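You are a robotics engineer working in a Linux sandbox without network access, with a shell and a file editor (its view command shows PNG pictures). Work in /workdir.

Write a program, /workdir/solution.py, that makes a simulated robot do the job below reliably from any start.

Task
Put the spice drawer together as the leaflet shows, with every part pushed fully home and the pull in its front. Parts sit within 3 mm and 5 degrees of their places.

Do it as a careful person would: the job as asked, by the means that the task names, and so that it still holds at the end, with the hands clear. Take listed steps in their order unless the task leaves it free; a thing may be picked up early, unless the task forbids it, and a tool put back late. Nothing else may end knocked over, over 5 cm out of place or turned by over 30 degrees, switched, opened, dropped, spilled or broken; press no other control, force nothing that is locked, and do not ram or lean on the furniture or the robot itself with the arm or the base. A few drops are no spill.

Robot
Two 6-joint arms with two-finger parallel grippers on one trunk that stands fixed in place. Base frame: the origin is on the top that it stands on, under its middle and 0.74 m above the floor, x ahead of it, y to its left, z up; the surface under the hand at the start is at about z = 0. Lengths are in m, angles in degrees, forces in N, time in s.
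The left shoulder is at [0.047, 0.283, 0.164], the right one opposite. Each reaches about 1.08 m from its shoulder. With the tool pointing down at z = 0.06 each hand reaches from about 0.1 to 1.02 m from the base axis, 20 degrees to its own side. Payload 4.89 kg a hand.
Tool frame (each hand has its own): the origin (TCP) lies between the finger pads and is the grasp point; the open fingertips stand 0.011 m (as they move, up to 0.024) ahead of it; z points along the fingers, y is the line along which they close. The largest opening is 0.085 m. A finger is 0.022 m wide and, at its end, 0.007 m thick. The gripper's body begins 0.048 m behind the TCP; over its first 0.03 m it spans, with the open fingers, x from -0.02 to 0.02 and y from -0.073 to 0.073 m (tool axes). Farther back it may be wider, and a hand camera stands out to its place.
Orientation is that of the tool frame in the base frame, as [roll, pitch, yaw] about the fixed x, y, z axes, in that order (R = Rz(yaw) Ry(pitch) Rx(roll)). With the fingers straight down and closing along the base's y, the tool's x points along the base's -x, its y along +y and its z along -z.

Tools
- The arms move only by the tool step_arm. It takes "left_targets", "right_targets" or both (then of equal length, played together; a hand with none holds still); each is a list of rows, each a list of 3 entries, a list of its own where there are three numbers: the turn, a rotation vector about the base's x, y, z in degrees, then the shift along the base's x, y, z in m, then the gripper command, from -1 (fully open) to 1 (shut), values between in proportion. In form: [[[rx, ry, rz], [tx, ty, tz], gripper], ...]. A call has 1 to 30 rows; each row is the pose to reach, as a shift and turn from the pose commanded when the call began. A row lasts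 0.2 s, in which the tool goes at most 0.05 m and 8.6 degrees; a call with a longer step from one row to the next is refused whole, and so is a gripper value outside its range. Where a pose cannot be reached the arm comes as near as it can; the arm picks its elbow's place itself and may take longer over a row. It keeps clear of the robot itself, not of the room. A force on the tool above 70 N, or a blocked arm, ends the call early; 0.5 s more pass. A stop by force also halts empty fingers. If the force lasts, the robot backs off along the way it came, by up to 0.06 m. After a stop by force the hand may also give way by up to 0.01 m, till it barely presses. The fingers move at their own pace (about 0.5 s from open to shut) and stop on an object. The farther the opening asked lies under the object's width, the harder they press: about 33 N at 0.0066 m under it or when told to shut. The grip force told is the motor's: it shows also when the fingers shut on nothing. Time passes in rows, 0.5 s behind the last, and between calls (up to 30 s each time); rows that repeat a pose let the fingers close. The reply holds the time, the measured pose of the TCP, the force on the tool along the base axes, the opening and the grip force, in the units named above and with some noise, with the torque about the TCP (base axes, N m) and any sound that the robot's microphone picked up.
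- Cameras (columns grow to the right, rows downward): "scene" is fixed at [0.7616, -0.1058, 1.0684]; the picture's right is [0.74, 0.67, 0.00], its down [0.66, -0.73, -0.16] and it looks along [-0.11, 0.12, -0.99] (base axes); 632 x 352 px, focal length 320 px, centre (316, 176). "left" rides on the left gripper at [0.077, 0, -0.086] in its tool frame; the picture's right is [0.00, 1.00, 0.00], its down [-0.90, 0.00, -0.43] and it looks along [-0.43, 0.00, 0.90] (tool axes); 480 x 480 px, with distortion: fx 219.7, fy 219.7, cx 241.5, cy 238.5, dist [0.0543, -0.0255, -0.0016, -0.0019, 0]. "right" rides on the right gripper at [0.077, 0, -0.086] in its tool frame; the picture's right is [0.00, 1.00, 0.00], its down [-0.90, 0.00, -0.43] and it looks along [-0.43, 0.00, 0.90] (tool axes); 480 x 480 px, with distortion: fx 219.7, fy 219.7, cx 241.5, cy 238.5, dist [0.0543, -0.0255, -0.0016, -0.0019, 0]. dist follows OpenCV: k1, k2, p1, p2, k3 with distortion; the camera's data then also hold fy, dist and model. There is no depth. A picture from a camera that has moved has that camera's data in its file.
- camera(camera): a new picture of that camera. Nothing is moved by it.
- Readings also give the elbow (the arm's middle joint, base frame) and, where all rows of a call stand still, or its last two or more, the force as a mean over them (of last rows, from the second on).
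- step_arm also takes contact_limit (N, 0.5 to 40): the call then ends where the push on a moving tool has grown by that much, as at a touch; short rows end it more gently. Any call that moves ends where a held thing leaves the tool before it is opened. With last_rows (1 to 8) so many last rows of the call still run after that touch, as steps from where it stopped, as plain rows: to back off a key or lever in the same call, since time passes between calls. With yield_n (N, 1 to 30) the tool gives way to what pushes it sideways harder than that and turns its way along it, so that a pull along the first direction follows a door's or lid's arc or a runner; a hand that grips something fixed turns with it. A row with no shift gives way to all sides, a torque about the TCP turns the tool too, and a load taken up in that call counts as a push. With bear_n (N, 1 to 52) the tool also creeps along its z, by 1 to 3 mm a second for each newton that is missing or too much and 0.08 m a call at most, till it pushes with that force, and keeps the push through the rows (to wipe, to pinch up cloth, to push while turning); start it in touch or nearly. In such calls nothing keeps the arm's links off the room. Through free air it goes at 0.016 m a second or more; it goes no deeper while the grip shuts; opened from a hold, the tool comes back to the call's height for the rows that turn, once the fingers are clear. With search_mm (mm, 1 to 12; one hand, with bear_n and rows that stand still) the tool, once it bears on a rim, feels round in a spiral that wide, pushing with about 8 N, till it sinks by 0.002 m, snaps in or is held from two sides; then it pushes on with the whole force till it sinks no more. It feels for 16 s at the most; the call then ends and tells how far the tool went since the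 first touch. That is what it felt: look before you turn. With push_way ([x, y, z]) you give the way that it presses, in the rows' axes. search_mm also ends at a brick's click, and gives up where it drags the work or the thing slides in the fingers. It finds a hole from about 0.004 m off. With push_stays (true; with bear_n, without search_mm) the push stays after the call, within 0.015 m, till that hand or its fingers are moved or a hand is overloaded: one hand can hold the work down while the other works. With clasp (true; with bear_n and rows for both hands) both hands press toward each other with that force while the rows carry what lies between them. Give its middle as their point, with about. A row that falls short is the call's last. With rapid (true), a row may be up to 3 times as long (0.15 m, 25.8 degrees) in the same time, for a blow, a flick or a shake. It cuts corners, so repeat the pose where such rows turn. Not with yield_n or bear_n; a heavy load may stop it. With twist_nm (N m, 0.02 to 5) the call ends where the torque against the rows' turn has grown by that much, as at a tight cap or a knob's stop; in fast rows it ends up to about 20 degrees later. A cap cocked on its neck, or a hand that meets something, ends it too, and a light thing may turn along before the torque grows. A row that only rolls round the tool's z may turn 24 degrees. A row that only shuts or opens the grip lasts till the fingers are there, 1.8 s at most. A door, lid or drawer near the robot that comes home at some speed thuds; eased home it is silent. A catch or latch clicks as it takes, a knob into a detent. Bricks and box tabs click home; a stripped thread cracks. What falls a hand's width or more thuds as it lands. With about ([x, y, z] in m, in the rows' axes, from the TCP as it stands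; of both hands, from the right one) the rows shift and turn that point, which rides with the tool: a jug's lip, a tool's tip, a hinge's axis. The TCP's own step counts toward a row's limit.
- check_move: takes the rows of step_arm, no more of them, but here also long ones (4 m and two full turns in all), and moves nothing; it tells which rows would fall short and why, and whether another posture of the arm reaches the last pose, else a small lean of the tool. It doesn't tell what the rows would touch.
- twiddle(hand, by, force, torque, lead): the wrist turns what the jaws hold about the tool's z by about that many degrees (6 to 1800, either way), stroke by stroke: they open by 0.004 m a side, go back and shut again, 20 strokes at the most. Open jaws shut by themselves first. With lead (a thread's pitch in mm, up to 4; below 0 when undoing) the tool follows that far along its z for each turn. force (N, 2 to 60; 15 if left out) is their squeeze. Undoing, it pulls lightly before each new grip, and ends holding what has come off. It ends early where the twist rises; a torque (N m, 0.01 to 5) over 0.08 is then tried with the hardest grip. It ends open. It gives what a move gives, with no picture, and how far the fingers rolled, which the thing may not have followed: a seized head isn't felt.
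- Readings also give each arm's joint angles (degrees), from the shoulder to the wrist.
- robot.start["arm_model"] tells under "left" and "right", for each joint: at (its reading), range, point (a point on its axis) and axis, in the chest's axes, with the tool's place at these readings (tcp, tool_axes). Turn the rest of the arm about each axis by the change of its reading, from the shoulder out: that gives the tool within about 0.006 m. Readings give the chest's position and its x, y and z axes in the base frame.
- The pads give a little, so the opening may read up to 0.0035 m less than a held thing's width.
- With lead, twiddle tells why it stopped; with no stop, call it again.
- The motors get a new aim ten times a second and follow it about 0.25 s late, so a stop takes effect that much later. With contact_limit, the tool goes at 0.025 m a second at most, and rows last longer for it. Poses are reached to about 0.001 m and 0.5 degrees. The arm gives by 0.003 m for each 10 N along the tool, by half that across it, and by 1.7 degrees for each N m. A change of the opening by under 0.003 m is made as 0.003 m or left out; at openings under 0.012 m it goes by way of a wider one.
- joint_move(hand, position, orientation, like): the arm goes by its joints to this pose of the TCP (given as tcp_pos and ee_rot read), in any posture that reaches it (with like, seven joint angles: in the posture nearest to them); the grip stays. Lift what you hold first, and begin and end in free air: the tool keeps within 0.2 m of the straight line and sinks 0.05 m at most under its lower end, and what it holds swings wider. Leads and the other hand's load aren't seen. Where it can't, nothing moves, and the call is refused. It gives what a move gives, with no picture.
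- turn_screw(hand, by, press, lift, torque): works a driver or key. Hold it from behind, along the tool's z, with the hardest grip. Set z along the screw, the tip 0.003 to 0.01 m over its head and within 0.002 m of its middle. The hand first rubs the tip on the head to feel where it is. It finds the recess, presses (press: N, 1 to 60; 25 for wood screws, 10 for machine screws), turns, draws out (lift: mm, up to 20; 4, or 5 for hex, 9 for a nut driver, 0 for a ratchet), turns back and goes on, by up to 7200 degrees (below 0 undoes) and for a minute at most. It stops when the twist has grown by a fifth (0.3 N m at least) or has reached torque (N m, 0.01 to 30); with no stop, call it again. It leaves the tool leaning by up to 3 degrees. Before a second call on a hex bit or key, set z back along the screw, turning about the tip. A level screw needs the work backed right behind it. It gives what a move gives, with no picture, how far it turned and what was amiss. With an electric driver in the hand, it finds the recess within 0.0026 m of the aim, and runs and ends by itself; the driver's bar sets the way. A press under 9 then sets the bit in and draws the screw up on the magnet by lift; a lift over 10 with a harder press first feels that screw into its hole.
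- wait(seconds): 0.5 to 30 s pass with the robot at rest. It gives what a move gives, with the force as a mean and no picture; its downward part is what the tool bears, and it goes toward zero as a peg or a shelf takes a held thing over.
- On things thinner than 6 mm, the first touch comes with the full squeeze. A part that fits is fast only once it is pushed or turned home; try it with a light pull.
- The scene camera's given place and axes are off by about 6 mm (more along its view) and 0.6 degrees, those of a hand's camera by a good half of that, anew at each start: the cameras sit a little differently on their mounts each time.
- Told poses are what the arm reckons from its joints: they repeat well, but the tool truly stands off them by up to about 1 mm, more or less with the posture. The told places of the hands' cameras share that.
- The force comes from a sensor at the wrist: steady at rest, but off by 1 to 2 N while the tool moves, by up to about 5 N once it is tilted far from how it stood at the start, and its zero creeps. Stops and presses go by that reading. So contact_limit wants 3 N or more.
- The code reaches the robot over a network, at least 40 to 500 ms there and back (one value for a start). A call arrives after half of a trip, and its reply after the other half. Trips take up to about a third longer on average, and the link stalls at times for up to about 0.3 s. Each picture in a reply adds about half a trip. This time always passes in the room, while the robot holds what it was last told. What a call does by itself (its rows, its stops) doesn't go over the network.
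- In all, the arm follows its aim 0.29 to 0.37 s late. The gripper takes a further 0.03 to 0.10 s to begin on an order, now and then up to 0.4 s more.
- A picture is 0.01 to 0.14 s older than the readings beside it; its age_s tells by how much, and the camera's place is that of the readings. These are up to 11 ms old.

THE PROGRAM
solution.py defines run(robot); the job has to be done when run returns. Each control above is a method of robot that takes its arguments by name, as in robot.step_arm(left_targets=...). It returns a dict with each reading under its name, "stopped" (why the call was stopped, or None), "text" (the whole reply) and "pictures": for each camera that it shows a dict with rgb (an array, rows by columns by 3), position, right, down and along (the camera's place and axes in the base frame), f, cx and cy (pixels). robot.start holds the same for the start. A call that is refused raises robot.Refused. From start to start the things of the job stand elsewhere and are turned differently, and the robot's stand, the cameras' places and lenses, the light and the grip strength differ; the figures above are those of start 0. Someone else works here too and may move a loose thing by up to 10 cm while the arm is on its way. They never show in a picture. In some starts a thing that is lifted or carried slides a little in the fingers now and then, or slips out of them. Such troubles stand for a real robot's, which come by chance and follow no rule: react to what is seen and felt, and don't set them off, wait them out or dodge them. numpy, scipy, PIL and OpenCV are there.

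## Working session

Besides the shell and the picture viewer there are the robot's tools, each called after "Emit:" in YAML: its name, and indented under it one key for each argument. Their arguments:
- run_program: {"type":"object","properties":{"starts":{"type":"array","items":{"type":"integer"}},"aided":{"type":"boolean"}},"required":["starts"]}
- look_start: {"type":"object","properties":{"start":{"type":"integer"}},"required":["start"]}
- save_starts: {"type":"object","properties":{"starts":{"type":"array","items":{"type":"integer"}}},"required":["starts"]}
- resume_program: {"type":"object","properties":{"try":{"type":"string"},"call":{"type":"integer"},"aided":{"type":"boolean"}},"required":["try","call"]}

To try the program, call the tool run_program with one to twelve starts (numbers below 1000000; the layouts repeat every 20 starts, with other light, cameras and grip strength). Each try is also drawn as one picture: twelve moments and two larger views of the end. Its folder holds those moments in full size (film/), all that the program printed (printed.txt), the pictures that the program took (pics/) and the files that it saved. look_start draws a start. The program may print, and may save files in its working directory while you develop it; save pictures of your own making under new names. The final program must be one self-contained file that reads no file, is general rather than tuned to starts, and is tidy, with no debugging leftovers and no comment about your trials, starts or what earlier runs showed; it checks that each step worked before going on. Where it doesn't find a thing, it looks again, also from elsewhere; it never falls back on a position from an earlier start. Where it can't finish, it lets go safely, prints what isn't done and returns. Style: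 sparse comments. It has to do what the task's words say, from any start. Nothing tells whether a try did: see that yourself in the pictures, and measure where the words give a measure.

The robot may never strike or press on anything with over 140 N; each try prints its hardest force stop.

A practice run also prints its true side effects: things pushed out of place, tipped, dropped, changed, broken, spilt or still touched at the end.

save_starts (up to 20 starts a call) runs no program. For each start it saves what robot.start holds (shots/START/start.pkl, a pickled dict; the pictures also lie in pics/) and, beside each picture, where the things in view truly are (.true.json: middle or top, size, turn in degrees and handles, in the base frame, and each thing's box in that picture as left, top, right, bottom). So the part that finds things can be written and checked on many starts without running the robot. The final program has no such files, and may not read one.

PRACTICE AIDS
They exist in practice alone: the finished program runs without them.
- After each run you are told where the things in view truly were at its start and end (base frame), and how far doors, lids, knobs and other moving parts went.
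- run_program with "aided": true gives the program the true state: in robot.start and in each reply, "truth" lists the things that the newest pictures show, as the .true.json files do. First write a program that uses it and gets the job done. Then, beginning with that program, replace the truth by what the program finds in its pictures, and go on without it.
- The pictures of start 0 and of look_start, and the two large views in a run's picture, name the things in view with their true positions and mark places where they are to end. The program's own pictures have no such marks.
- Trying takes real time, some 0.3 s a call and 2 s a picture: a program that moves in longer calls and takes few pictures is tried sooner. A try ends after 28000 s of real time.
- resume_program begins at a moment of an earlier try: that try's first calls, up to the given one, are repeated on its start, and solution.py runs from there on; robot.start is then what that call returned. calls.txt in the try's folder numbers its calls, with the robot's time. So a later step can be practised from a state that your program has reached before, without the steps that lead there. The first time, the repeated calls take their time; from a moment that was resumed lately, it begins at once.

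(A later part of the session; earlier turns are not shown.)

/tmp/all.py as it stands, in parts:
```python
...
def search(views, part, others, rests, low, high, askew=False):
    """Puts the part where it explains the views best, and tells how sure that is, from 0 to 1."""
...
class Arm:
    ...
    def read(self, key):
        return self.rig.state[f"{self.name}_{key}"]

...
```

Emit:
run_program:
  starts: [160,162,164,165,167,169,171,173,175,176,178,199]
  aided: true

```text
start 160: the program ran to its end; ended at 605 s after 268 calls; force stops 0; side effects: none; picture: runs/062_start160/film.png
truly, at the start (base frame, m): left drawer side middle [0.521, -0.115, 0.035], turned 90.0 degrees; right drawer side middle [0.521, 0.205, 0.035], turned 90.0 degrees; cedar bottom slat middle [0.455, -0.255, 0.021], turned 93.0 degrees; cedar bottom slat middle [0.54, -0.255, 0.021], turned 88.0 degrees; cedar bottom slat middle [0.625, -0.255, 0.021], turned 92.0 degrees; ash drawer back middle [0.44, 0.335, 0.035], turned 90.0 degrees; long cherry divider middle [0.5, 0.345, 0.027], turned 90.0 degrees; short cherry divider middle [0.56, 0.335, 0.027], turned 90.0 degrees; turned beech pull middle [0.649, 0.301, 0.022], turned 90.0 degrees; walnut drawer front middle [0.614, 0.045, 0.038], turned 90.0 degrees; spice drawer kit board middle [0.55, 0.045, 0.011], turned 90.0 degrees; spice drawer leaflet middle [0.231, 0.133, 0.133], turned 81.0 degrees
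truly, at the end (base frame, m): left drawer side middle [0.526, -0.011, 0.035], turned 90.0 degrees; right drawer side middle [0.526, 0.103, 0.035], turned 90.0 degrees; cedar bottom slat middle [0.485, 0.047, 0.017], turned 90.0 degrees; cedar bottom slat middle [0.581, 0.046, 0.017], turned 90.0 degrees; cedar bottom slat middle [0.533, 0.046, 0.017], turned 90.0 degrees; ash drawer back middle [0.455, 0.047, 0.035], turned 90.0 degrees; long cherry divider middle [0.533, 0.047, 0.038], turned -1.0 degrees; short cherry divider middle [0.533, 0.046, 0.038], turned -90.0 degrees; turned beech pull middle [0.631, 0.045, 0.04], turned 90.0 degrees
done [ 0.67 -0.22]

start 162: the program ran to its end; ended at 1298 s after 503 calls; force stops 0; side effects: none; picture: runs/062_start162/film.png
truly, at the start (base frame, m): left drawer side middle [0.521, -0.165, 0.035], turned 90.0 degrees; right drawer side middle [0.521, 0.155, 0.035], turned 90.0 degrees; cedar bottom slat middle [0.455, -0.305, 0.021], turned 93.0 degrees; cedar bottom slat middle [0.54, -0.305, 0.021], turned 88.0 degrees; cedar bottom slat middle [0.625, -0.305, 0.021], turned 92.0 degrees; ash drawer back middle [0.44, 0.285, 0.035], turned 90.0 degrees; long cherry divider middle [0.5, 0.295, 0.027], turned 90.0 degrees; short cherry divider middle [0.56, 0.285, 0.027], turned 90.0 degrees; turned beech pull middle [0.649, 0.251, 0.022], turned 90.0 degrees; walnut drawer front middle [0.614, -0.005, 0.038], turned 90.0 degrees; spice drawer kit board middle [0.55, -0.005, 0.011], turned 90.0 degrees
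truly, at the end (base frame, m): left drawer side middle [0.531, -0.063, 0.035], turned 92.0 degrees; right drawer side middle [0.527, 0.051, 0.035], turned 92.0 degrees; cedar bottom slat middle [0.536, -0.006, 0.017], turned 92.0 degrees; cedar bottom slat middle [0.584, -0.004, 0.017], turned -88.0 degrees; cedar bottom slat middle [0.487, -0.007, 0.017], turned -88.0 degrees; ash drawer back middle [0.458, -0.008, 0.035], turned 92.0 degrees; long cherry divider middle [0.535, -0.005, 0.038], turned -178.0 degrees; short cherry divider middle [0.535, -0.005, 0.038], turned 92.0 degrees; turned beech pull middle [0.634, -0.002, 0.04], turned -103.0 degrees
 113   288 TROUBLE the second slat slipped out of the fingers
 240   599 TROUBLE the long divider slipped out of the fingers
 267   691 TROUBLE the long divider lay so that it could not be taken
 401   976 TROUBLE the pull slipped out of the fingers
 428  1088 TROUBLE the pull lay so that it could not be taken
done [0.2  0.35]

start 164: the program ran to its end; ended at 972 s after 394 calls; force stops 0; side effects: none; picture: runs/062_start164/film.png
truly, at the start (base frame, m): left drawer side middle [0.521, -0.215, 0.035], turned 90.0 degrees; right drawer side middle [0.521, 0.105, 0.035], turned 90.0 degrees; cedar bottom slat middle [0.455, -0.355, 0.021], turned 93.0 degrees; cedar bottom slat middle [0.54, -0.355, 0.021], turned 88.0 degrees; cedar bottom slat middle [0.625, -0.355, 0.021], turned 92.0 degrees; ash drawer back middle [0.44, 0.235, 0.035], turned 90.0 degrees; long cherry divider middle [0.5, 0.245, 0.027], turned 90.0 degrees; short cherry divider middle [0.56, 0.235, 0.027], turned 90.0 degrees; turned beech pull middle [0.649, 0.201, 0.022], turned 90.0 degrees;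 walnut drawer front middle [0.614, -0.055, 0.038], turned 90.0 degrees; spice drawer kit board middle [0.55, -0.055, 0.011], turned 90.0 degrees
truly, at the end (base frame, m): left drawer side middle [0.531, -0.113, 0.035], turned 91.0 degrees; right drawer side middle [0.529, 0.002, 0.035], turned 91.0 degrees; cedar bottom slat middle [0.537, -0.055, 0.017], turned -89.0 degrees; cedar bottom slat middle [0.585, -0.055, 0.017], turned -89.0 degrees; cedar bottom slat middle [0.489, -0.057, 0.017], turned -89.0 degrees; ash drawer back middle [0.459, -0.057, 0.035], turned 91.0 degrees; long cherry divider middle [0.536, -0.056, 0.038], turned -179.0 degrees; short cherry divider middle [0.536, -0.056, 0.038], turned 91.0 degrees; turned beech pull middle [0.635, -0.054, 0.04], turned 92.0 degrees
  34   111 TROUBLE the right side has slid in the fingers
 108   260 TROUBLE the left side slipped out of the fingers
 219   557 TROUBLE the second slat has slid in the fingers
done [0.89 0.43]

start 165: the program ran to its end; ended at 716 s after 293 calls; force stops 0; side effects: none; picture: runs/062_start165/film.png
truly, at the start (base frame, m): left drawer side middle [0.471, -0.215, 0.035], turned 90.0 degrees; right drawer side middle [0.471, 0.105, 0.035], turned 90.0 degrees; cedar bottom slat middle [0.405, -0.355, 0.021], turned 93.0 degrees; cedar bottom slat middle [0.49, -0.355, 0.021], turned 88.0 degrees; cedar bottom slat middle [0.575, -0.355, 0.021], turned 92.0 degrees; ash drawer back middle [0.39, 0.235, 0.035], turned 90.0 degrees; long cherry divider middle [0.45, 0.245, 0.027], turned 90.0 degrees; short cherry divider middle [0.51, 0.235, 0.027], turned 90.0 degrees; turned beech pull middle [0.599, 0.201, 0.022], turned 90.0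 degrees; walnut drawer front middle [0.564, -0.055, 0.038], turned 90.0 degrees; spice drawer kit board middle [0.5, -0.055, 0.011], turned 90.0 degrees
truly, at the end (base frame, m): left drawer side middle [0.475, -0.108, 0.035], turned 87.0 degrees; right drawer side middle [0.482, 0.006, 0.035], turned 87.0 degrees; cedar bottom slat middle [0.485, -0.051, 0.017], turned -93.0 degrees; cedar bottom slat middle [0.533, -0.054, 0.017], turned -93.0 degrees; cedar bottom slat middle [0.437, -0.049, 0.017], turned -93.0 degrees; ash drawer back middle [0.408, -0.047, 0.035], turned 87.0 degrees; long cherry divider middle [0.485, -0.051, 0.038], turned 177.0 degrees; short cherry divider middle [0.485, -0.051, 0.038], turned 87.0 degrees; turned beech pull middle [0.584, -0.057, 0.04], turned 88.0 degrees
done [-0.42  0.76]

start 167: the program ran to its end; ended at 1052 s after 415 calls; force stops 0; side effects: none; picture: runs/062_start167/film.png
truly, at the start (base frame, m): left drawer side middle [0.521, -0.115, 0.035], turned 90.0 degrees; right drawer side middle [0.521, 0.205, 0.035], turned 90.0 degrees; cedar bottom slat middle [0.455, -0.255, 0.021], turned 93.0 degrees; cedar bottom slat middle [0.54, -0.255, 0.021], turned 88.0 degrees; cedar bottom slat middle [0.625, -0.255, 0.021], turned 92.0 degrees; ash drawer back middle [0.44, 0.335, 0.035], turned 90.0 degrees; long cherry divider middle [0.5, 0.345, 0.027], turned 90.0 degrees; short cherry divider middle [0.56, 0.335, 0.027], turned 90.0 degrees; turned beech pull middle [0.649, 0.301, 0.022], turned 90.0 degrees; walnut drawer front middle [0.614, 0.045, 0.038], turned 90.0 degrees; spice drawer kit board middle [0.55, 0.045, 0.011], turned 90.0 degrees
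truly, at the end (base frame, m): left drawer side middle [0.522, -0.011, 0.035], turned 89.0 degrees; right drawer side middle [0.525, 0.103, 0.035], turned 89.0 degrees; cedar bottom slat middle [0.482, 0.047, 0.017], turned 89.0 degrees; cedar bottom slat middle [0.578, 0.045, 0.017], turned 89.0 degrees; cedar bottom slat middle [0.53, 0.046, 0.017], turned 89.0 degrees; ash drawer back middle [0.453, 0.047, 0.035], turned 89.0 degrees; long cherry divider middle [0.53, 0.045, 0.038], turned -1.0 degrees; short cherry divider middle [0.53, 0.045, 0.038], turned -91.0 degrees; turned beech pull middle [0.629, 0.044, 0.04], turned 89.0 degrees
  31   105 TROUBLE the right side slipped out of the fingers
  53   187 TROUBLE the right side lay so that it could not be taken
 266   679 TROUBLE the long divider has slid in the fingers
 353   869 TROUBLE the pull slipped out of the fingers
done [-0.01  0.53]

start 169: the program ran to its end; ended at 857 s after 369 calls; force stops 0; side effects: none; picture: runs/062_start169/film.png
truly, at the start (base frame, m): left drawer side middle [0.521, -0.115, 0.035], turned 90.0 degrees; right drawer side middle [0.521, 0.205, 0.035], turned 90.0 degrees; cedar bottom slat middle [0.455, -0.255, 0.021], turned 93.0 degrees; cedar bottom slat middle [0.54, -0.255, 0.021], turned 88.0 degrees; cedar bottom slat middle [0.625, -0.255, 0.021], turned 92.0 degrees; ash drawer back middle [0.44, 0.335, 0.035], turned 90.0 degrees; long cherry divider middle [0.5, 0.345, 0.027], turned 90.0 degrees; short cherry divider middle [0.56, 0.335, 0.027], turned 90.0 degrees; turned beech pull middle [0.649, 0.301, 0.022], turned 90.0 degrees; walnut drawer front middle [0.614, 0.045, 0.038], turned 90.0 degrees; spice drawer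 kit board middle [0.55, 0.045, 0.011], turned 90.0 degrees; spice drawer leaflet middle [0.217, 0.072, 0.133], turned 79.0 degrees
truly, at the end (base frame, m): left drawer side middle [0.528, -0.012, 0.035], turned 90.0 degrees; right drawer side middle [0.528, 0.102, 0.035], turned 90.0 degrees; cedar bottom slat middle [0.535, 0.045, 0.017], turned 90.0 degrees; cedar bottom slat middle [0.583, 0.045, 0.017], turned 90.0 degrees; cedar bottom slat middle [0.487, 0.045, 0.017], turned 90.0 degrees; ash drawer back middle [0.457, 0.046, 0.035], turned 90.0 degrees; long cherry divider middle [0.534, 0.045, 0.038], turned -1.0 degrees; short cherry divider middle [0.534, 0.045, 0.038], turned 90.0 degrees; turned beech pull middle [0.633, 0.044, 0.04], turned 90.0 degrees
  52   143 TROUBLE the left side slipped out of the fingers
 258   604 TROUBLE the short divider slipped out of the fingers
done [0.01 0.05]

start 171: the program ran to its end; ended at 779 s after 340 calls; force stops 0; side effects: none; picture: runs/062_start171/film.png
truly, at the start (base frame, m): left drawer side middle [0.521, -0.215, 0.035], turned 90.0 degrees; right drawer side middle [0.521, 0.105, 0.035], turned 90.0 degrees; cedar bottom slat middle [0.455, -0.355, 0.021], turned 93.0 degrees; cedar bottom slat middle [0.54, -0.355, 0.021], turned 88.0 degrees; cedar bottom slat middle [0.625, -0.355, 0.021], turned 92.0 degrees; ash drawer back middle [0.44, 0.235, 0.035], turned 90.0 degrees; long cherry divider middle [0.5, 0.245, 0.027], turned 90.0 degrees; short cherry divider middle [0.56, 0.235, 0.027], turned 90.0 degrees; turned beech pull middle [0.649, 0.201, 0.022], turned 90.0 degrees; walnut drawer front middle [0.614, -0.055, 0.038], turned 90.0 degrees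; spice drawer kit board middle [0.55, -0.055, 0.011], turned 90.0 degrees; spice drawer leaflet middle [0.219, -0.03, 0.133], turned 84.0 degrees
truly, at the end (base frame, m): left drawer side middle [0.526, -0.114, 0.035], turned 92.0 degrees; right drawer side middle [0.522, 0.001, 0.035], turned 92.0 degrees; cedar bottom slat middle [0.531, -0.057, 0.017], turned -88.0 degrees; cedar bottom slat middle [0.579, -0.055, 0.017], turned -88.0 degrees; cedar bottom slat middle [0.483, -0.058, 0.017], turned -88.0 degrees; ash drawer back middle [0.453, -0.058, 0.035], turned 92.0 degrees; long cherry divider middle [0.531, -0.056, 0.038], turned -178.0 degrees; short cherry divider middle [0.531, -0.056, 0.038], turned -88.0 degrees; turned beech pull middle [0.629, -0.053, 0.04], turned 92.0 degrees
 196   455 TROUBLE the long divider slipped out of the fingers
done [0.3  1.28]

start 173: the program ran to its end; ended at 1035 s after 433 calls; force stops 0; side effects: none; picture: runs/062_start173/film.png
truly, at the start (base frame, m): left drawer side middle [0.521, -0.065, 0.035], turned 90.0 degrees; right drawer side middle [0.521, 0.255, 0.035], turned 90.0 degrees; cedar bottom slat middle [0.455, -0.205, 0.021], turned 93.0 degrees; cedar bottom slat middle [0.54, -0.205, 0.021], turned 88.0 degrees; cedar bottom slat middle [0.625, -0.205, 0.021], turned 92.0 degrees; ash drawer back middle [0.44, 0.385, 0.035], turned 90.0 degrees; long cherry divider middle [0.5, 0.395, 0.027], turned 90.0 degrees; short cherry divider middle [0.56, 0.385, 0.027], turned 90.0 degrees; turned beech pull middle [0.649, 0.351, 0.022], turned 90.0 degrees; walnut drawer front middle [0.614, 0.095, 0.038], turned 90.0 degrees; spice drawer kit board middle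 [0.55, 0.095, 0.011], turned 90.0 degrees; spice drawer leaflet middle [0.215, 0.003, 0.133], turned 78.0 degrees
truly, at the end (base frame, m): left drawer side middle [0.526, 0.039, 0.035], turned 90.0 degrees; right drawer side middle [0.526, 0.153, 0.035], turned 90.0 degrees; cedar bottom slat middle [0.533, 0.096, 0.017], turned 90.0 degrees; cedar bottom slat middle [0.581, 0.096, 0.017], turned 90.0 degrees; cedar bottom slat middle [0.485, 0.096, 0.017], turned 90.0 degrees; ash drawer back middle [0.455, 0.095, 0.035], turned 90.0 degrees; long cherry divider middle [0.533, 0.096, 0.038], turned 0.0 degrees; short cherry divider middle [0.533, 0.095, 0.038], turned -90.0 degrees; turned beech pull middle [0.632, 0.096, 0.04], turned 91.0 degrees
  31   102 TROUBLE the right side slipped out of the fingers
 181   452 TROUBLE the third slat slipped out of the fingers
 262   645 TROUBLE the back has slid in the fingers
 346   827 TROUBLE the short divider slipped out of the fingers
done [1.   0.29]

start 175: the program ran to its end; ended at 859 s after 393 calls; force stops 0; side effects: none; picture: runs/062_start175/film.png
truly, at the start (base frame, m): left drawer side middle [0.521, -0.115, 0.035], turned 90.0 degrees; right drawer side middle [0.521, 0.205, 0.035], turned 90.0 degrees; cedar bottom slat middle [0.455, -0.255, 0.021], turned 93.0 degrees; cedar bottom slat middle [0.54, -0.255, 0.021], turned 88.0 degrees; cedar bottom slat middle [0.625, -0.255, 0.021], turned 92.0 degrees; ash drawer back middle [0.44, 0.335, 0.035], turned 90.0 degrees; long cherry divider middle [0.5, 0.345, 0.027], turned 90.0 degrees; short cherry divider middle [0.56, 0.335, 0.027], turned 90.0 degrees; turned beech pull middle [0.649, 0.301, 0.022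], turned 90.0 degrees; walnut drawer front middle [0.614, 0.045, 0.038], turned 90.0 degrees; spice drawer kit board middle [0.55, 0.045, 0.011], turned 90.0 degrees; spice drawer leaflet middle [0.209, 0.008, 0.133], turned 88.0 degrees
truly, at the end (base frame, m): left drawer side middle [0.531, -0.024, 0.035], turned 99.0 degrees; right drawer side middle [0.513, 0.09, 0.035], turned 99.0 degrees; cedar bottom slat middle [0.481, 0.027, 0.017], turned 99.0 degrees; cedar bottom slat middle [0.576, 0.041, 0.017], turned 99.0 degrees; cedar bottom slat middle [0.528, 0.034, 0.017], turned 99.0 degrees; ash drawer back middle [0.452, 0.022, 0.035], turned 99.0 degrees; long cherry divider middle [0.528, 0.034, 0.038], turned 9.0 degrees; short cherry divider middle [0.528, 0.034, 0.038], turned -81.0 degrees; turned beech pull middle [0.625, 0.049, 0.04], turned 99.0 degrees
 119   274 TROUBLE the second slat slipped out of the fingers
 278   607 TROUBLE the long divider slipped out of the fingers
done [0.18 0.41]

start 176: the program ran to its end; ended at 870 s after 362 calls; force stops 0; side effects: none; picture: runs/062_start176/film.png
truly, at the start (base frame, m): left drawer side middle [0.521, -0.115, 0.035], turned 90.0 degrees; right drawer side middle [0.521, 0.205, 0.035], turned 90.0 degrees; cedar bottom slat middle [0.455, -0.255, 0.021], turned 93.0 degrees; cedar bottom slat middle [0.54, -0.255, 0.021], turned 88.0 degrees; cedar bottom slat middle [0.625, -0.255, 0.021], turned 92.0 degrees; ash drawer back middle [0.44, 0.335, 0.035], turned 90.0 degrees; long cherry divider middle [0.5, 0.345, 0.027], turned 90.0 degrees; short cherry divider middle [0.56, 0.335, 0.027], turned 90.0 degrees; turned beech pull middle [0.649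, 0.301, 0.022], turned 90.0 degrees; walnut drawer front middle [0.614, 0.045, 0.038], turned 90.0 degrees; spice drawer kit board middle [0.55, 0.045, 0.011], turned 90.0 degrees
truly, at the end (base frame, m): left drawer side middle [0.525, -0.016, 0.035], turned 94.0 degrees; right drawer side middle [0.518, 0.098, 0.035], turned 93.0 degrees; cedar bottom slat middle [0.48, 0.038, 0.017], turned 94.0 degrees; cedar bottom slat middle [0.576, 0.045, 0.017], turned 94.0 degrees; cedar bottom slat middle [0.528, 0.042, 0.017], turned 94.0 degrees; ash drawer back middle [0.451, 0.037, 0.035], turned 94.0 degrees; long cherry divider middle [0.528, 0.042, 0.038], turned 3.0 degrees; short cherry divider middle [0.528, 0.042, 0.038], turned -86.0 degrees; turned beech pull middle [0.626, 0.048, 0.04], turned 94.0 degrees
  31   107 TROUBLE the right side slipped out of the fingers
done [0.59 0.23]

start 178: the program ran to its end; ended at 603 s after 274 calls; force stops 0; side effects: none; picture: runs/062_start178/film.png
truly, at the start (base frame, m): left drawer side middle [0.521, -0.115, 0.035], turned 90.0 degrees; right drawer side middle [0.521, 0.205, 0.035], turned 90.0 degrees; cedar bottom slat middle [0.455, -0.255, 0.021], turned 93.0 degrees; cedar bottom slat middle [0.54, -0.255, 0.021], turned 88.0 degrees; cedar bottom slat middle [0.625, -0.255, 0.021], turned 92.0 degrees; ash drawer back middle [0.44, 0.335, 0.035], turned 90.0 degrees; long cherry divider middle [0.5, 0.345, 0.027], turned 90.0 degrees; short cherry divider middle [0.56, 0.335, 0.027], turned 90.0 degrees; turned beech pull middle [0.649, 0.301, 0.022], turned 90.0 degrees; walnut drawer front middle [0.614, 0.045, 0.038], turned 90.0 degrees; spice drawer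 kit board middle [0.55, 0.045, 0.011], turned 90.0 degrees; spice drawer leaflet middle [0.207, -0.016, 0.133], turned 86.0 degrees
truly, at the end (base frame, m): left drawer side middle [0.527, -0.012, 0.035], turned 90.0 degrees; right drawer side middle [0.527, 0.103, 0.035], turned 90.0 degrees; cedar bottom slat middle [0.534, 0.046, 0.017], turned 90.0 degrees; cedar bottom slat middle [0.582, 0.046, 0.017], turned 90.0 degrees; cedar bottom slat middle [0.485, 0.046, 0.017], turned 90.0 degrees; ash drawer back middle [0.456, 0.046, 0.035], turned 90.0 degrees; long cherry divider middle [0.533, 0.046, 0.038], turned 0.0 degrees; short cherry divider middle [0.533, 0.046, 0.038], turned -90.0 degrees; turned beech pull middle [0.632, 0.045, 0.04], turned 91.0 degrees
done [0.53 0.93]

start 199: the program ran to its end; ended at 757 s after 357 calls; force stops 0; side effects: none; picture: runs/062_start199/film.png
truly, at the start (base frame, m): left drawer side middle [0.521, -0.265, 0.035], turned 90.0 degrees; right drawer side middle [0.521, 0.055, 0.035], turned 90.0 degrees; cedar bottom slat middle [0.455, -0.405, 0.021], turned 93.0 degrees; cedar bottom slat middle [0.54, -0.405, 0.021], turned 88.0 degrees; cedar bottom slat middle [0.625, -0.405, 0.021], turned 92.0 degrees; ash drawer back middle [0.44, 0.185, 0.035], turned 90.0 degrees; long cherry divider middle [0.5, 0.195, 0.027], turned 90.0 degrees; short cherry divider middle [0.56, 0.185, 0.027], turned 90.0 degrees; turned beech pull middle [0.649, 0.151, 0.022], turned 90.0 degrees; spice drawer leaflet middle [0.204, -0.042, 0.133], turned 77.0 degrees; walnut drawer front middle [0.614, -0.105, 0.038], turned 90.0 degrees; spice drawer kit board middle [0.55, -0.105, 0.011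], turned 90.0 degrees
truly, at the end (base frame, m): left drawer side middle [0.528, -0.163, 0.035], turned 92.0 degrees; right drawer side middle [0.526, -0.048, 0.035], turned 91.0 degrees; cedar bottom slat middle [0.534, -0.106, 0.017], turned -89.0 degrees; cedar bottom slat middle [0.582, -0.104, 0.017], turned -89.0 degrees; cedar bottom slat middle [0.486, -0.107, 0.017], turned -89.0 degrees; ash drawer back middle [0.456, -0.107, 0.035], turned 91.0 degrees; long cherry divider middle [0.534, -0.105, 0.038], turned 1.0 degrees; short cherry divider middle [0.534, -0.105, 0.038], turned 91.0 degrees; turned beech pull middle [0.632, -0.103, 0.04], turned 92.0 degrees
 233   499 TROUBLE the long divider slipped out of the fingers
done [-0.1   1.26]
```

```bash
cd /workdir; cat src/*.py > /tmp/all.py; python3 - <<'EOF'
import ast,re,collections
s=open('/tmp/all.py').read(); t=ast.parse(s)
used=collections.Counter(n.id for n in ast.walk(t) if isinstance(n,ast.Name) and isinstance(n.ctx,ast.Load))
used+=collections.Counter(n.attr for n in ast.walk(t) if isinstance(n,ast.Attribute) and isinstance(n.ctx,ast.Load))
defs=[n.name for n in ast.walk(t) if isinstance(n,(ast.FunctionDef,ast.ClassDef))]
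defs+=[n.id for n in ast.walk(t) if isinstance(n,ast.Name) and isinstance(n.ctx,ast.Store)]
defs+=[n.attr for n in ast.walk(t) if isinstance(n,ast.Attribute) and isinstance(n.ctx,ast.Store)]
defs+=[a.asname or a.name for n in ast.walk(t) if isinstance(n,(ast.Import,ast.ImportFrom)) for a in n.names]
print('unused',sorted({d for d in defs if not used[d]}))
for f in ast.walk(t):
    if isinstance(f,ast.FunctionDef):
        names={n.id for n in ast.walk(f) if isinstance(n,ast.Name) and isinstance(n.ctx,ast.Load)}
        miss=[a.arg for a in f.args.args if a.arg not in names]+[n.id for n in ast.walk(f) if isinstance(n,ast.Name) and isinstance(n.ctx,ast.Store) and n.id not in names and n.id!='_']
        if miss: print(f.name,miss)
L=s.split('\n'); print(len(L),'lines; over 130:',sum(len(l)>130 for l in L),'over 140:',sum(len(l)>140 for l in L),'max',max(map(len,L)))
print([l.strip() for l in L if re.search(r'#',l) and '-----' not in l])
EOF
grep -n "trial\|start" /tmp/all.py | cut -c1-140; sed -n '/    def seek/,/    def refine/p' src/e_scene.py
```

```text
unused ['_', 'run']
park ['self']
check_hold ['self']
edge_holds ['self']
line_up ['self']
passes ['self']
goal ['rim']
1659 lines; over 130: 32 over 140: 11 max 150
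['# Parts stand on z = 0 of their own frames, a side with its dovetail at the origin.', "# The drawer's frame is that of its front, with x pointing out of the drawer.", '# What holds each part on the board as it is laid out.', "# The side keeps its shoulder off the front till that is below the front's top.", "# One corner goes in first and then moves toward its groove's bottom, which leaves the other room.", '# A slat that lay askew is not held level enough for the grooves.']
128:            start = points @ planes[:, :3].T + planes[:, 3] + 0.03 - margin
130:            t = -start / np.where(np.abs(rate) < 1e-9, 1e-9, rate)
550:def trial(views, part, parts, play, reaches=(4, 3, 2, 1.5)):
563:    near = trial(views, part, parts, plays[0], (2.5, 1.5, 1.5)), part.T
566:    wide = trial(views, part, parts, plays[1], (2.5, 1.5, 1.5)), part.T
613:        results.append((trial(near, part, parts, RESTING) * likeness(near, part, others), part.T))
618:            results.append((trial(near, part, parts, FALLEN) * likeness(near, part, others) - 0.04, part.T))
794:    def route(self, start, T):
796:        up, over = self.above(start), self.above(T)
838:        self.robot, self.state = robot, robot.start
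1014:                    part.known = trial(near, part, self.known, RESTING) > 0.55
    def seek(self, wanted):
        """Looks over the board again, and searches on and around it for what is no longer where it was."""
        views = []
        for x, least in ((0, 0.7), (80, 0.62), (-50, 0.55)):
            views += self.tour(x)
            for part in self.loose:
                near = best_views(views, part.middle)
                if part.known and near:
                    scan(near, [part], self.known, part, (6, 6, 0, 0, 0, 4), (3, 2), level_frame(part))
                    part.known = trial(near, part, self.known, RESTING) > 0.55
            for part in self.loose:
                if not part.known:
                    part.known = self.hunt(views, part) > least
            if wanted.known and self.front.known:
                return
        raise Trouble(f"the {wanted.name if self.front.known else 'front'} can't be found")

    def hunt(self, views, part):
        """Searches for a part however it lies, first where its colour shows; tells how sure the find is."""
        corners = apply(self.board.T, BOARD.corners)[:, :2]
        others = [other for other in self.known + [self.board] if other.parent is not part]
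        rests = [at(z=z) @ rest for z in (BOARD_TOP, RAIL_TOP + 2, 0, 61) for rest in ways_to_lie(part.shape)]
        rests += [at(z=BOARD_TOP + FLOOR_Z + CROSSING)] * (part is self.short)
        regions, finds = [(corners.min(0) - 100, corners.max(0) + 100)], []
        if part.tint is not None:
            patch, reach = patch_of_colour(views, part, others, self.board, self.stands), 16 + 0.2 * np.ptp(part.shape.corners, axis=0).max()
            regions.insert(0, (patch - reach, patch + reach))
        for low, high in regions:
            finds.append((search(views, part, others, rests, low, high, askew=True), part.T))
            if finds[-1][0] > 0.75:
                break
        sure, part.T = max(finds, key=lambda find: find[0])
        return sure

    def refine(self, views, wanted, reaches=(4, 3, 2, 1.5, 1.5)):
```

```bash
cd /workdir; ls; ls src; wc -l src/*.py; diff -r src bak/src_062 && echo same; grep -n "trial" src/*.py; awk 'length>140 {print FILENAME": "FNR": "length}' src/*.py
```

```text
__pycache__
bak
dev
pics
runs
shots
solution.py
src
start0
v
a_geom.py
b_kit.py
c1_vision.py
c2_search.py
d_arm.py
e_scene.py
f_handle.py
g_job.py
  134 src/a_geom.py
   61 src/b_kit.py
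  219 src/c1_vision.py
  216 src/c2_search.py
  222 src/d_arm.py
  249 src/e_scene.py
  221 src/f_handle.py
  336 src/g_job.py
 1658 total
same
src/c2_search.py:136:def trial(views, part, parts, play, reaches=(4, 3, 2, 1.5)):
src/c2_search.py:149:    near = trial(views, part, parts, plays[0], (2.5, 1.5, 1.5)), part.T
src/c2_search.py:152:    wide = trial(views, part, parts, plays[1], (2.5, 1.5, 1.5)), part.T
src/c2_search.py:199:        results.append((trial(near, part, parts, RESTING) * likeness(near, part, others), part.T))
src/c2_search.py:204:            results.append((trial(near, part, parts, FALLEN) * likeness(near, part, others) - 0.04, part.T))
src/e_scene.py:162:                    part.known = trial(near, part, self.known, RESTING) > 0.55
src/d_arm.py: 118: 150
src/e_scene.py: 92: 147
src/e_scene.py: 145: 145
src/e_scene.py: 178: 141
src/f_handle.py: 66: 146
src/f_handle.py: 69: 146
src/f_handle.py: 73: 142
src/f_handle.py: 80: 147
src/f_handle.py: 210: 142
src/g_job.py: 173: 146
src/g_job.py: 224: 150
```

```bash
cd /workdir; cat src/a_geom.py src/b_kit.py src/c1_vision.py
```

```text
"""Assembles the spice drawer kit with two arms. Lengths are in mm, angles in degrees, forces in N."""
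from functools import cache, cached_property
from itertools import product

import cv2
import numpy as np
from scipy.spatial import ConvexHull, cKDTree
from scipy.spatial.distance import cdist
from scipy.spatial.transform import Rotation


# ---------------------------------------------------------------- poses

def pose(shift=(0, 0, 0), turn=(0, 0, 0)):
    """A pose from a shift and a rotation vector, or a stack of poses from arrays of them."""
    R = Rotation.from_rotvec(np.radians(turn)).as_matrix()
    T = np.tile(np.eye(4), R.shape[:-2] + (1, 1))
    T[..., :3, :3], T[..., :3, 3] = R, shift
    return T


def at(x=0.0, y=0.0, z=0.0, yaw=0.0):
    return pose((x, y, z), (0, 0, yaw))


def inv(T):
    out = np.eye(4)
    out[:3, :3] = T[:3, :3].T
    out[:3, 3] = -T[:3, :3].T @ T[:3, 3]
    return out


def apply(T, points):
    shift = T[:3, 3] if T.ndim == 2 else T[:, None, :3, 3]
    return np.asarray(points, float) @ np.swapaxes(T[..., :3, :3], -1, -2) + shift


def turn_of(T):
    return Rotation.from_matrix(T[:3, :3]).as_rotvec(degrees=True)


def yaw_of(T):
    return np.degrees(np.arctan2(T[1, 0], T[0, 0]))


def wrap(angle):
    return (angle + 180) % 360 - 180


def norm(v):
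    return np.linalg.norm(v, axis=-1)


# ---------------------------------------------------------------- shapes

def box(x, y, z):
    return np.array([(a, b, c) for a in x for b in y for c in z], float)


def upright(outline, z):
    return np.array([(a, b, c) for a, b in outline for c in z], float)


def lathe(profile, sides=24):
    angles = np.arange(sides) * 2 * np.pi / sides
    return np.array([(x, r * np.cos(a), r * np.sin(a)) for x, r in profile for a in angles])


def hull_planes(points):
    hull = ConvexHull(points)
    _, first, face = np.unique(np.round(hull.equations, 4) + 0.0, axis=0, return_index=True, return_inverse=True)
    return hull, hull.equations[first], face.ravel()


class Shape:
    """A union of convex solids, with points sampled along its outer edges."""

    def __init__(self, solids, spacing=2.0):
        self.solids = solids
        self.corners = np.vstack(solids)
        self.low, self.high = self.corners.min(0), self.corners.max(0)
        self.middle = (self.low + self.high) / 2
        hulls = [hull_planes(s) for s in solids]
        self.planes = [h[1] for h in hulls]
        points, ways, faces = [], [], []
        for k, (hull, planes, face) in enumerate(hulls):
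            for i, triangle in enumerate(hull.simplices):
                for corner, j in enumerate(hull.neighbors[i]):
                    if face[i] >= face[j]:
                        continue
                    a, b = solids[k][np.delete(triangle, corner)]
                    n = max(1, round(norm(b - a) / spacing))
                    t = (np.arange(n) + 0.5) / n
                    p = a + t[:, None] * (b - a)
                    free = np.ones(n, bool)
                    for m, other in enumerate(self.planes):
                        if m != k:
                            free &= (p @ other[:, :3].T + other[:, 3]).max(1) > 0.02
                    points += list(p[free])
                    ways += [(b - a) / norm(b - a)] * free.sum()
                    faces += [(planes[face[i], :3], planes[face[j], :3])] * free.sum()
        self.points, self.ways, self.faces = map(np.array, (points, ways, faces))
        self.core = 0.6 * self.points + 0.4 * self.middle
        self.sharp = (self.faces[:, 0] * self.faces[:, 1]).sum(1) < 0.5

    def holds(self, points, depth=0.0):
        return np.any([(points @ planes[:, :3].T + planes[:, 3]).max(1) < -depth for planes in self.planes], axis=0)

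    def resting(self, turn):
        """The pose, turned so, that rests on z = 0 with its middle over the origin."""
        T = pose(turn=turn)
        T[:3, 3] = -np.r_[apply(T, self.middle)[:2], apply(T, self.corners)[:, 2].min()]
        return T

    def outline(self, T):
        """Edge samples that bound the shape at this pose as seen from above, their directions, and their height."""
        up = self.faces @ T[2, :3] > 0.05
        i = np.nonzero((up[:, 0] != up[:, 1]) & ~self.hides(1e5 * T[2, :3], self.points))[0]
        points = apply(T, self.points[i])
        height = np.quantile(points[:, 2], 0.5, method="nearest")
        level = np.abs(points[:, 2] - height) < 6
        return points[level], self.ways[i[level]] @ T[:3, :3].T, height

    def hides(self, eye, points, margin=0.0):
        """Which of the points are hidden from the eye; both are in the shape's frame."""
        hidden = np.zeros(len(points), bool)
        for planes in self.planes:
            start = points @ planes[:, :3].T + planes[:, 3] + 0.03 - margin
            rate = (eye - points) @ planes[:, :3].T
            t = -start / np.where(np.abs(rate) < 1e-9, 1e-9, rate)
            enter = np.where(rate < 0, t, 0).max(1)
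            leave = np.where(rate > -1e-9, t, 1).min(1)
            hidden |= (enter < leave) & (leave < 1)
        return hidden


# ---------------------------------------------------------------- the kit

# Parts stand on z = 0 of their own frames, a side with its dovetail at the origin.
# The drawer's frame is that of its front, with x pointing out of the drawer.
BOARD_TOP, RAIL_TOP = 9.0, 18.0
SIDE_Y, SIDE_END, BACK_DADO, CROSS_DADO = 57.25, -170.0, -155.0, -77.0
SLAT_WIDTH, SLAT_Z, FLOOR_Z, CROSSING, HOLE_Z = 48.3, 5.2, 11.0, 18.0, 32.2


def front_solids():
    solids = [box((-0.7, 9), (-70, 70), (0, 58)), box((-5.1, -0.7), (-3.4, 3.4), (0, 58)),
              box((-9, -5.1), (-3.4, 3.4), (0, 10.5))]
    for s in (1, -1):
        inner = [(-9, s * (SIDE_Y - 3.4)), (-0.7, s * (SIDE_Y - 5.05))]
        outer = [(-9, s * (SIDE_Y + 3.4)), (-0.7, s * (SIDE_Y + 5.05))]
        solids += [upright(inner + [(-9, s * 3.4), (-0.7, s * 3.4)], (0, 58)),
                   upright(outer + [(-9, s * 70), (-0.7, s * 70)], (0, 58)), upright(inner + outer, (0, 5))]
    return solids


def side_solids(s):
    solids = [box((SIDE_END, -4.4), (0, 5), (0, 52)), upright([(-4.4, -3), (-4.4, 3), (4, 4.6), (4, -4.6)], (5.4, 52))]
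    rear = [((SIDE_END, BACK_DADO - 5.4), -5), ((BACK_DADO - 5.4, BACK_DADO + 5.4), -1)]
    upper = [((BACK_DADO + 5.4, CROSS_DADO - 3.4), -5), ((CROSS_DADO - 3.4, CROSS_DADO + 3.4), -2), ((CROSS_DADO + 3.4, -4.4), -5)]
    solids += [box(x, (y, 0), (11.6, 52)) for x, y in rear + upper]
    solids += [box(x, (y, 0), (0, 5)) for x, y in rear + [((BACK_DADO + 5.4, -4.4), -5)]]
    return [p * (1, s, 1) for p in solids]


def notched_solids(half_thick, half_length, height, middle_x, middle_z):
    x = (-half_thick, half_thick)
    return [box(x, (-half_length, -3.45), (0, height)), box(x, (3.45, half_length), (0, height)),
            box(middle_x, (-3.45, 3.45), middle_z)]


BOARD = Shape([box((-170, 170), (-430, 430), (0, BOARD_TOP))], spacing=5.0)
LEAFLET = Shape([np.array([(x, y, z) for x, z in ((96, 2), (-44, 264), (-45, 263)) for y in (-210, 210)], float)], spacing=8.0)
EASEL = np.array([(96 - 141 * z / 264, y, z) for y, z in product(np.linspace(-210, 210, 43), np.linspace(0, 264, 31))])
FRONT = Shape(front_solids())
SIDES = {s: Shape(side_solids(s)) for s in (1, -1)}
BACK = Shape(notched_solids(4.9, 55.7, 51.6, (-4.9, 1), (0, 51.6)) + [box((1, 4.9), (-3.45, 3.45), (0, 10.5))])
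LONG = Shape(notched_solids(2.9, 76, 35.7, (-2.9, 2.9), (0, CROSSING)))
SHORT = Shape(notched_solids(2.9, 54.6, 35.7, (-2.9, 2.9), (CROSSING, 35.7)))
SLAT = Shape([np.vstack([box((-24.1, 24.1), (-56.3, 56.3), (1, 4.9)), box((-22.7, 22.7), (-56.3, 56.3), (0.1, 5.8))])])
PULL = Shape([lathe([(-19, 4.2), (-18, 5), (-7.4, 5)]), lathe([(-7.4, 8.5), (-5.4, 8.5), (-1.4, 6.5)]), lathe([(-1.4, 6.5), (2.2, 6.8)]),
              lathe([(2.2, 6.8), (6.6, 13), (14.9, 13), (17.6, 10.7), (19, 5)])], spacing=1.0)
PULL_HEAD = (11, 0, 0)


def chocks(spots, half_thick):
    return [box((x - 7, x + 7), (s * (half_thick + 0.7), s * (half_thick + 8.7)), (0, 4)) for x in spots for s in (1, -1)]


# What holds each part on the board as it is laid out.
STANDS = {shape: Shape(solids).points for shape, solids in [
    *((side, chocks((-139, -20), 5)) for side in SIDES.values()),
    *((shape, [p[:, [1, 0, 2]] for p in chocks((-y, y), shape.high[0])]) for shape, y in ((BACK, 42), (LONG, 55), (SHORT, 40))),
    (SLAT, [box((-43, 43), (y - 4, y + 4), (z - 4.5, z)) for y in (38, -38) for z in (0, -4.5)]),
    (PULL, [box((-17, -8), (y - 6, y + 6), (z - 7, z)) for y in (7, -7) for z in (1, -6)])]}


# ---------------------------------------------------------------- pictures and pose fitting

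class Link:
    """A pose that a fit may adjust; it is drawn toward its anchor, or without one toward where it was."""

    def __init__(self, T, anchor=None):
        self.T, self.anchor = np.array(T, float), anchor


def chain_pose(chain):
    T = np.eye(4)
    for link in chain:
        T = T @ link.T
    return T


class Part(Link):
    """T is the pose on its parent: the base (None), an arm that holds it, or the drawer's front."""

    def __init__(self, name, shape, thickness=0.0, home=np.eye(4)):
        super().__init__(np.eye(4))
        self.name, self.shape, self.thickness, self.home = name, shape, thickness, home
        self.parent = self.grasp = self.source = self.stand = self.tint = None
        self.known = False
        self.misses = []

    def chain(self, view=None):
        if self.parent is None:
            return [self]
        if isinstance(self.parent, Part):
            return self.parent.chain(view) + [self]
        return [view.tools[self.parent] if view else Link(self.parent.error @ self.parent.pose), self]

    def pose(self, view=None):
        return chain_pose(self.chain(view))

    @property
    def middle(self):
        return apply(self.pose(), self.shape.middle)

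    def attach(self, parent):
        T = self.pose()
        self.parent = parent
        self.T = inv(chain_pose(self.chain()[:-1])) @ T

    def play(self, deviations):
        """Six standard deviations along the parent's axes, restated along the part's own."""
        return np.sqrt(np.reshape(deviations, (2, 3)) ** 2 @ self.T[:3, :3] ** 2).ravel()


def camera_pose(picture):
    T = np.eye(4)
    T[:3, :3] = Rotation.from_matrix(np.array([picture[k] for k in ("right", "down", "along")]).T).as_matrix()
    T[:3, 3] = 1000 * np.asarray(picture["position"])
    return T


@cache
def hand_shape(width):
    """The room that a gripper and its wrist take, in the tool frame."""
    w, tip = width / 2, fingertip(width)
    solids = [box((-40, 40), (-45, 45), (-260, -70)), box((-20, 20), (-46, 46), (-70, -50)), box((40, 100), (-24, 24), (-135, -92))]
    for s in (1, -1):
        solids += [box((-11.5, 11.5), (s * (w - 0.3), s * (w + 8)), (tip - 39, tip + 0.5)),
                   box((-9, 9), (s * w, s * (w + 13.5)), (tip - 39, tip - 9)),
                   np.vstack([box((-20, 20), (s * (w + 2), s * (w + 27)), (tip - 60, tip - 44)),
                              box((-14, 14), (s * (w + 2), s * (w + 15)), (tip - 36,)),
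                              box((-20, 20), (s * 8, s * (62 + 0.28 * w)), (-85, -60))])]
    return Shape(solids, spacing=15)


def pads_shape(width):
    pad = np.vstack([box((-11, 8), (0, 6.45), (-37.3, 0.3)), box((11,), (1.3, 6.45), (-37.3, -3.4))]) + (0, width / 2, fingertip(width))
    return Shape([pad, pad * (1, -1, 1)], spacing=1.0)


def fingertip(width):
    """How far the fingertips stand ahead of the TCP."""
    return np.sqrt(57.15 ** 2 - (width / 2 - 5.3) ** 2) - 33.4


class View:
    """A picture with the poses of the camera and of both hands."""

    def __init__(self, picture, arm, tools, hands):
        self.picture, self.rgb = picture, np.asarray(picture["rgb"])
        self.ycc = cv2.GaussianBlur(cv2.cvtColor(self.rgb.astype(np.float32), cv2.COLOR_RGB2YCrCb), (0, 0), 0.6)
        self.size = np.array(self.rgb.shape[1::-1])
        self.focal = np.array([picture["f"], picture.get("fy", picture["f"])])
        self.centre = np.array([picture["cx"], picture["cy"]])
        self.dist = picture.get("dist", np.zeros(5))
        self.arm, self.tools, self.hands = arm, tools, hands
        self.chain = [tools[arm], arm.seat, Link(arm.mount)] if arm else [Link(camera_pose(picture))]

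    def pose(self):
        return chain_pose(self.chain)

    def pixels(self, q):
        """Pixels of points given in the camera's frame; far outside the picture for points that it can't see."""
        depth = np.maximum(q[..., 2], 1e-3)
        x, y = np.clip(q[..., 0] / depth, -1.5, 1.5), np.clip(q[..., 1] / depth, -1.5, 1.5)
        k1, k2, p1, p2, k3 = self.dist
        r = np.minimum(x * x + y * y, 2.6)
        f = 1 + r * (k1 + r * (k2 + r * k3))
        uv = np.stack([x * f + 2 * p1 * x * y + p2 * (r + 2 * x * x), y * f + p1 * (r + 2 * y * y) + 2 * p2 * x * y], -1)
        return np.where(q[..., 2:] > 5, uv * self.focal + self.centre, -1000)

    def inside(self, uv, border=4):
        return ((uv > border) & (uv < self.size - 1 - border)).all(-1)

    def clear(self, points, parts):
        """Which of the points (base frame) neither a part nor a hand hides."""
        eye = self.pose()[:3, 3]
        left = np.arange(len(points))
        blocks = [(self.hands[a], self.tools[a].T, 0.7) for a in self.hands] + [(p.shape, p.pose(self), 0) for p in parts]
        for shape, T, margin in blocks:
            local = inv(T)
            e, p = apply(local, eye), apply(local, points[left])
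            way = p - e
            t = np.clip(way @ (shape.middle - e) / (way * way).sum(1), 0, 1)
            near = np.nonzero(norm(e + t[:, None] * way - shape.middle) < norm(shape.high - shape.middle) + 1)[0]
            left = np.delete(left, near[shape.hides(e, p[near], margin)])
        clear = np.zeros(len(points), bool)
        clear[left] = True
        return clear

    def edges(self, wanted, parts):
        """Per wanted part, the edge samples that should show here: pixels, normals, and which lie well apart from other edges."""
        camera = self.pose()
        found = []
        for part in wanted:
            shape, T = part.shape, part.pose(self)
            facing = np.einsum("nkd,nd->nk", shape.faces, apply(inv(T), camera[:3, 3]) - shape.points) > 0
            uv = self.pixels(apply(inv(camera) @ T, shape.points))
            i = np.nonzero(self.inside(uv) & ((facing[:, 0] != facing[:, 1]) | (facing[:, 0] & shape.sharp)))[0]
            i = i[self.clear(apply(T, shape.points[i]), parts)]
            along = self.pixels(apply(inv(camera) @ T, shape.points[i] + 0.1 * shape.ways[i])) - uv[i]
            found.append((part, i, uv[i], along[:, ::-1] * (-1, 1) / np.maximum(norm(along), 1e-9)[:, None]))
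        uv, normal = (np.vstack([f[k] for f in found]) for k in (2, 3))
        a, b = cKDTree(uv).query_pairs(4.5, output_type="ndarray").T
        alike = (normal[a] * normal[b]).sum(1)
        gap = np.abs(((uv[a] - uv[b]) * (normal[a] + np.sign(alike)[:, None] * normal[b])).sum(1)) / 2
        beside = (gap > 0.4) & (gap < 3) & (np.abs(alike) > 0.9)
        alone = ~np.isin(np.arange(len(uv)), np.r_[a[beside], b[beside]])
        alone = np.split(alone, np.cumsum([len(f[1]) for f in found])[:-1])
        return [(*f, a) for f, a in zip(found, alone) if len(a) > 2]

    @cached_property
    def edge_distances(self):
        """For twelve directions, how far each pixel is from an edge that runs that way."""
        dx, dy = (cv2.Sobel(self.ycc, cv2.CV_32F, *d) for d in ((1, 0), (0, 1)))
        edge = cv2.Canny(dx.astype(np.int16), dy.astype(np.int16), 18, 36, L2gradient=True) > 0
        way = np.degrees(np.arctan2(2 * (dx * dy).sum(2), (dx * dx - dy * dy).sum(2))) + 180
        return np.array([cv2.distanceTransform((~edge | (np.abs(wrap(way - 30 * k)) > 32)).astype(np.uint8), cv2.DIST_L2, 3)
                         for k in range(12)])

    def edge_gap(self, q, further):
        """Pixels from each point (camera frame) to the nearest edge that runs toward the further point."""
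        uv = self.pixels(q)
        way = self.pixels(further) - uv
        k = np.round(np.degrees(np.arctan2(way[..., 1], way[..., 0])) / 15).astype(int) % 12
        u, v = np.moveaxis(np.clip(np.round(uv).astype(int), 0, self.size - 1), -1, 0)
        return np.where(self.inside(uv), self.edge_distances[k, v, u], 9)

    def offsets(self, uv, normal, reach):
        """Signed distance in pixels to the likeliest edge along each normal, and that edge's strength."""
        s = np.arange(-reach - 1, reach + 1.01, 0.25)
        profile = 0
        for k in (-1, 0, 1):
            m = ((uv + k * normal[:, ::-1] * (1, -1))[:, None] + s[:, None] * normal[:, None]).astype(np.float32)
            profile = profile + cv2.remap(self.ycc, m[..., 0], m[..., 1], cv2.INTER_CUBIC, borderMode=cv2.BORDER_REPLICATE) / 3
        slope, s = norm(profile[:, 4:] - profile[:, :-4]), s[2:-2]
        mid = slope[:, 1:-1]
        score = ((mid >= slope[:, :-2]) & (mid > slope[:, 2:])) * np.minimum(mid, 20 + 0.2 * mid) * np.exp(-0.5 * (s[1:-1] / reach) ** 2)
        best, rows = score.argmax(1) + 1, np.arange(len(uv))
        a, b, c = (slope[rows, best + k] for k in (-1, 0, 1))
        seen = score.max(1) > 2.5
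        return np.where(seen, s[best] + 0.125 * (a - c) / np.minimum(a - 2 * b + c, -1e-6), reach), b * seen


def fit(views, wanted, parts, free, reaches=(4, 2.5, 1.5, 1.5)):
    """Moves the free links (link: its six standard deviations) until the wanted parts' edges lie on those in the views.

    Returns for each wanted part the share of its edges that are met, the few cross edges counting for more,
    and how many samples could be seen."""
    links = list(free)
    before = [link.T if link.anchor is None else link.anchor for link in links]
    stiffness = 1 / np.concatenate([free[link] for link in links]).astype(float) ** 2
    for reach in reaches:
        moved = [inv(T) @ link.T for T, link in zip(before, links)]
        H = np.diag(stiffness)
        g = -stiffness * np.concatenate([np.r_[T[:3, 3], turn_of(T)] for T in moved])
        tally = {part: np.zeros((2, 3)) for part in wanted}
        for view in views:
            camera = view.pose()
            for part, i, uv, normal, alone in view.edges(wanted, parts):
                error, strength = view.offsets(uv, normal, reach)
                axis = np.abs(part.shape.ways[i]).argmax(1)
                tally[part] += np.bincount(axis, alone & (np.abs(error) < 0.8) & (strength > 5), 3), np.bincount(axis, alone, 3)
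                weight = np.minimum(strength / 15, 1) ** 2 / (1 + (4 * error / reach) ** 2) ** 2 / (0.4 * reach) ** 2
                weight[~alone] *= 0.25
                world = apply(part.pose(view), part.shape.points[i])
                q = apply(inv(camera), world)
                slope = np.stack([((view.pixels(q + 0.01 * d) - uv) * normal).sum(1) for d in np.eye(3)], 1) / 0.01
                slope = slope @ camera[:3, :3].T
                J = np.zeros((len(i), len(g)))
                for chain, sign in ((part.chain(view), 1), (view.chain, -1)):
                    for n, link in enumerate(chain):
                        if link in free:
                            frame = chain_pose(chain[:n + 1])
                            local, k = slope @ frame[:3, :3], 6 * links.index(link)
                            J[:, k:k + 6] += sign * np.c_[local, np.radians(np.cross(apply(inv(frame), world), local))]
                H += J.T @ (J * weight[:, None])
                g += J.T @ (weight * error)
        for link, step in zip(links, np.linalg.solve(H, g).reshape(-1, 6)):
            link.T = link.T @ pose(step[:3], step[3:])
    return {part: ((met / np.sqrt(count + 1)).sum() / max(np.sqrt(count).sum(), 1), count.sum()) for part, (met, count) in tally.items()}
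```

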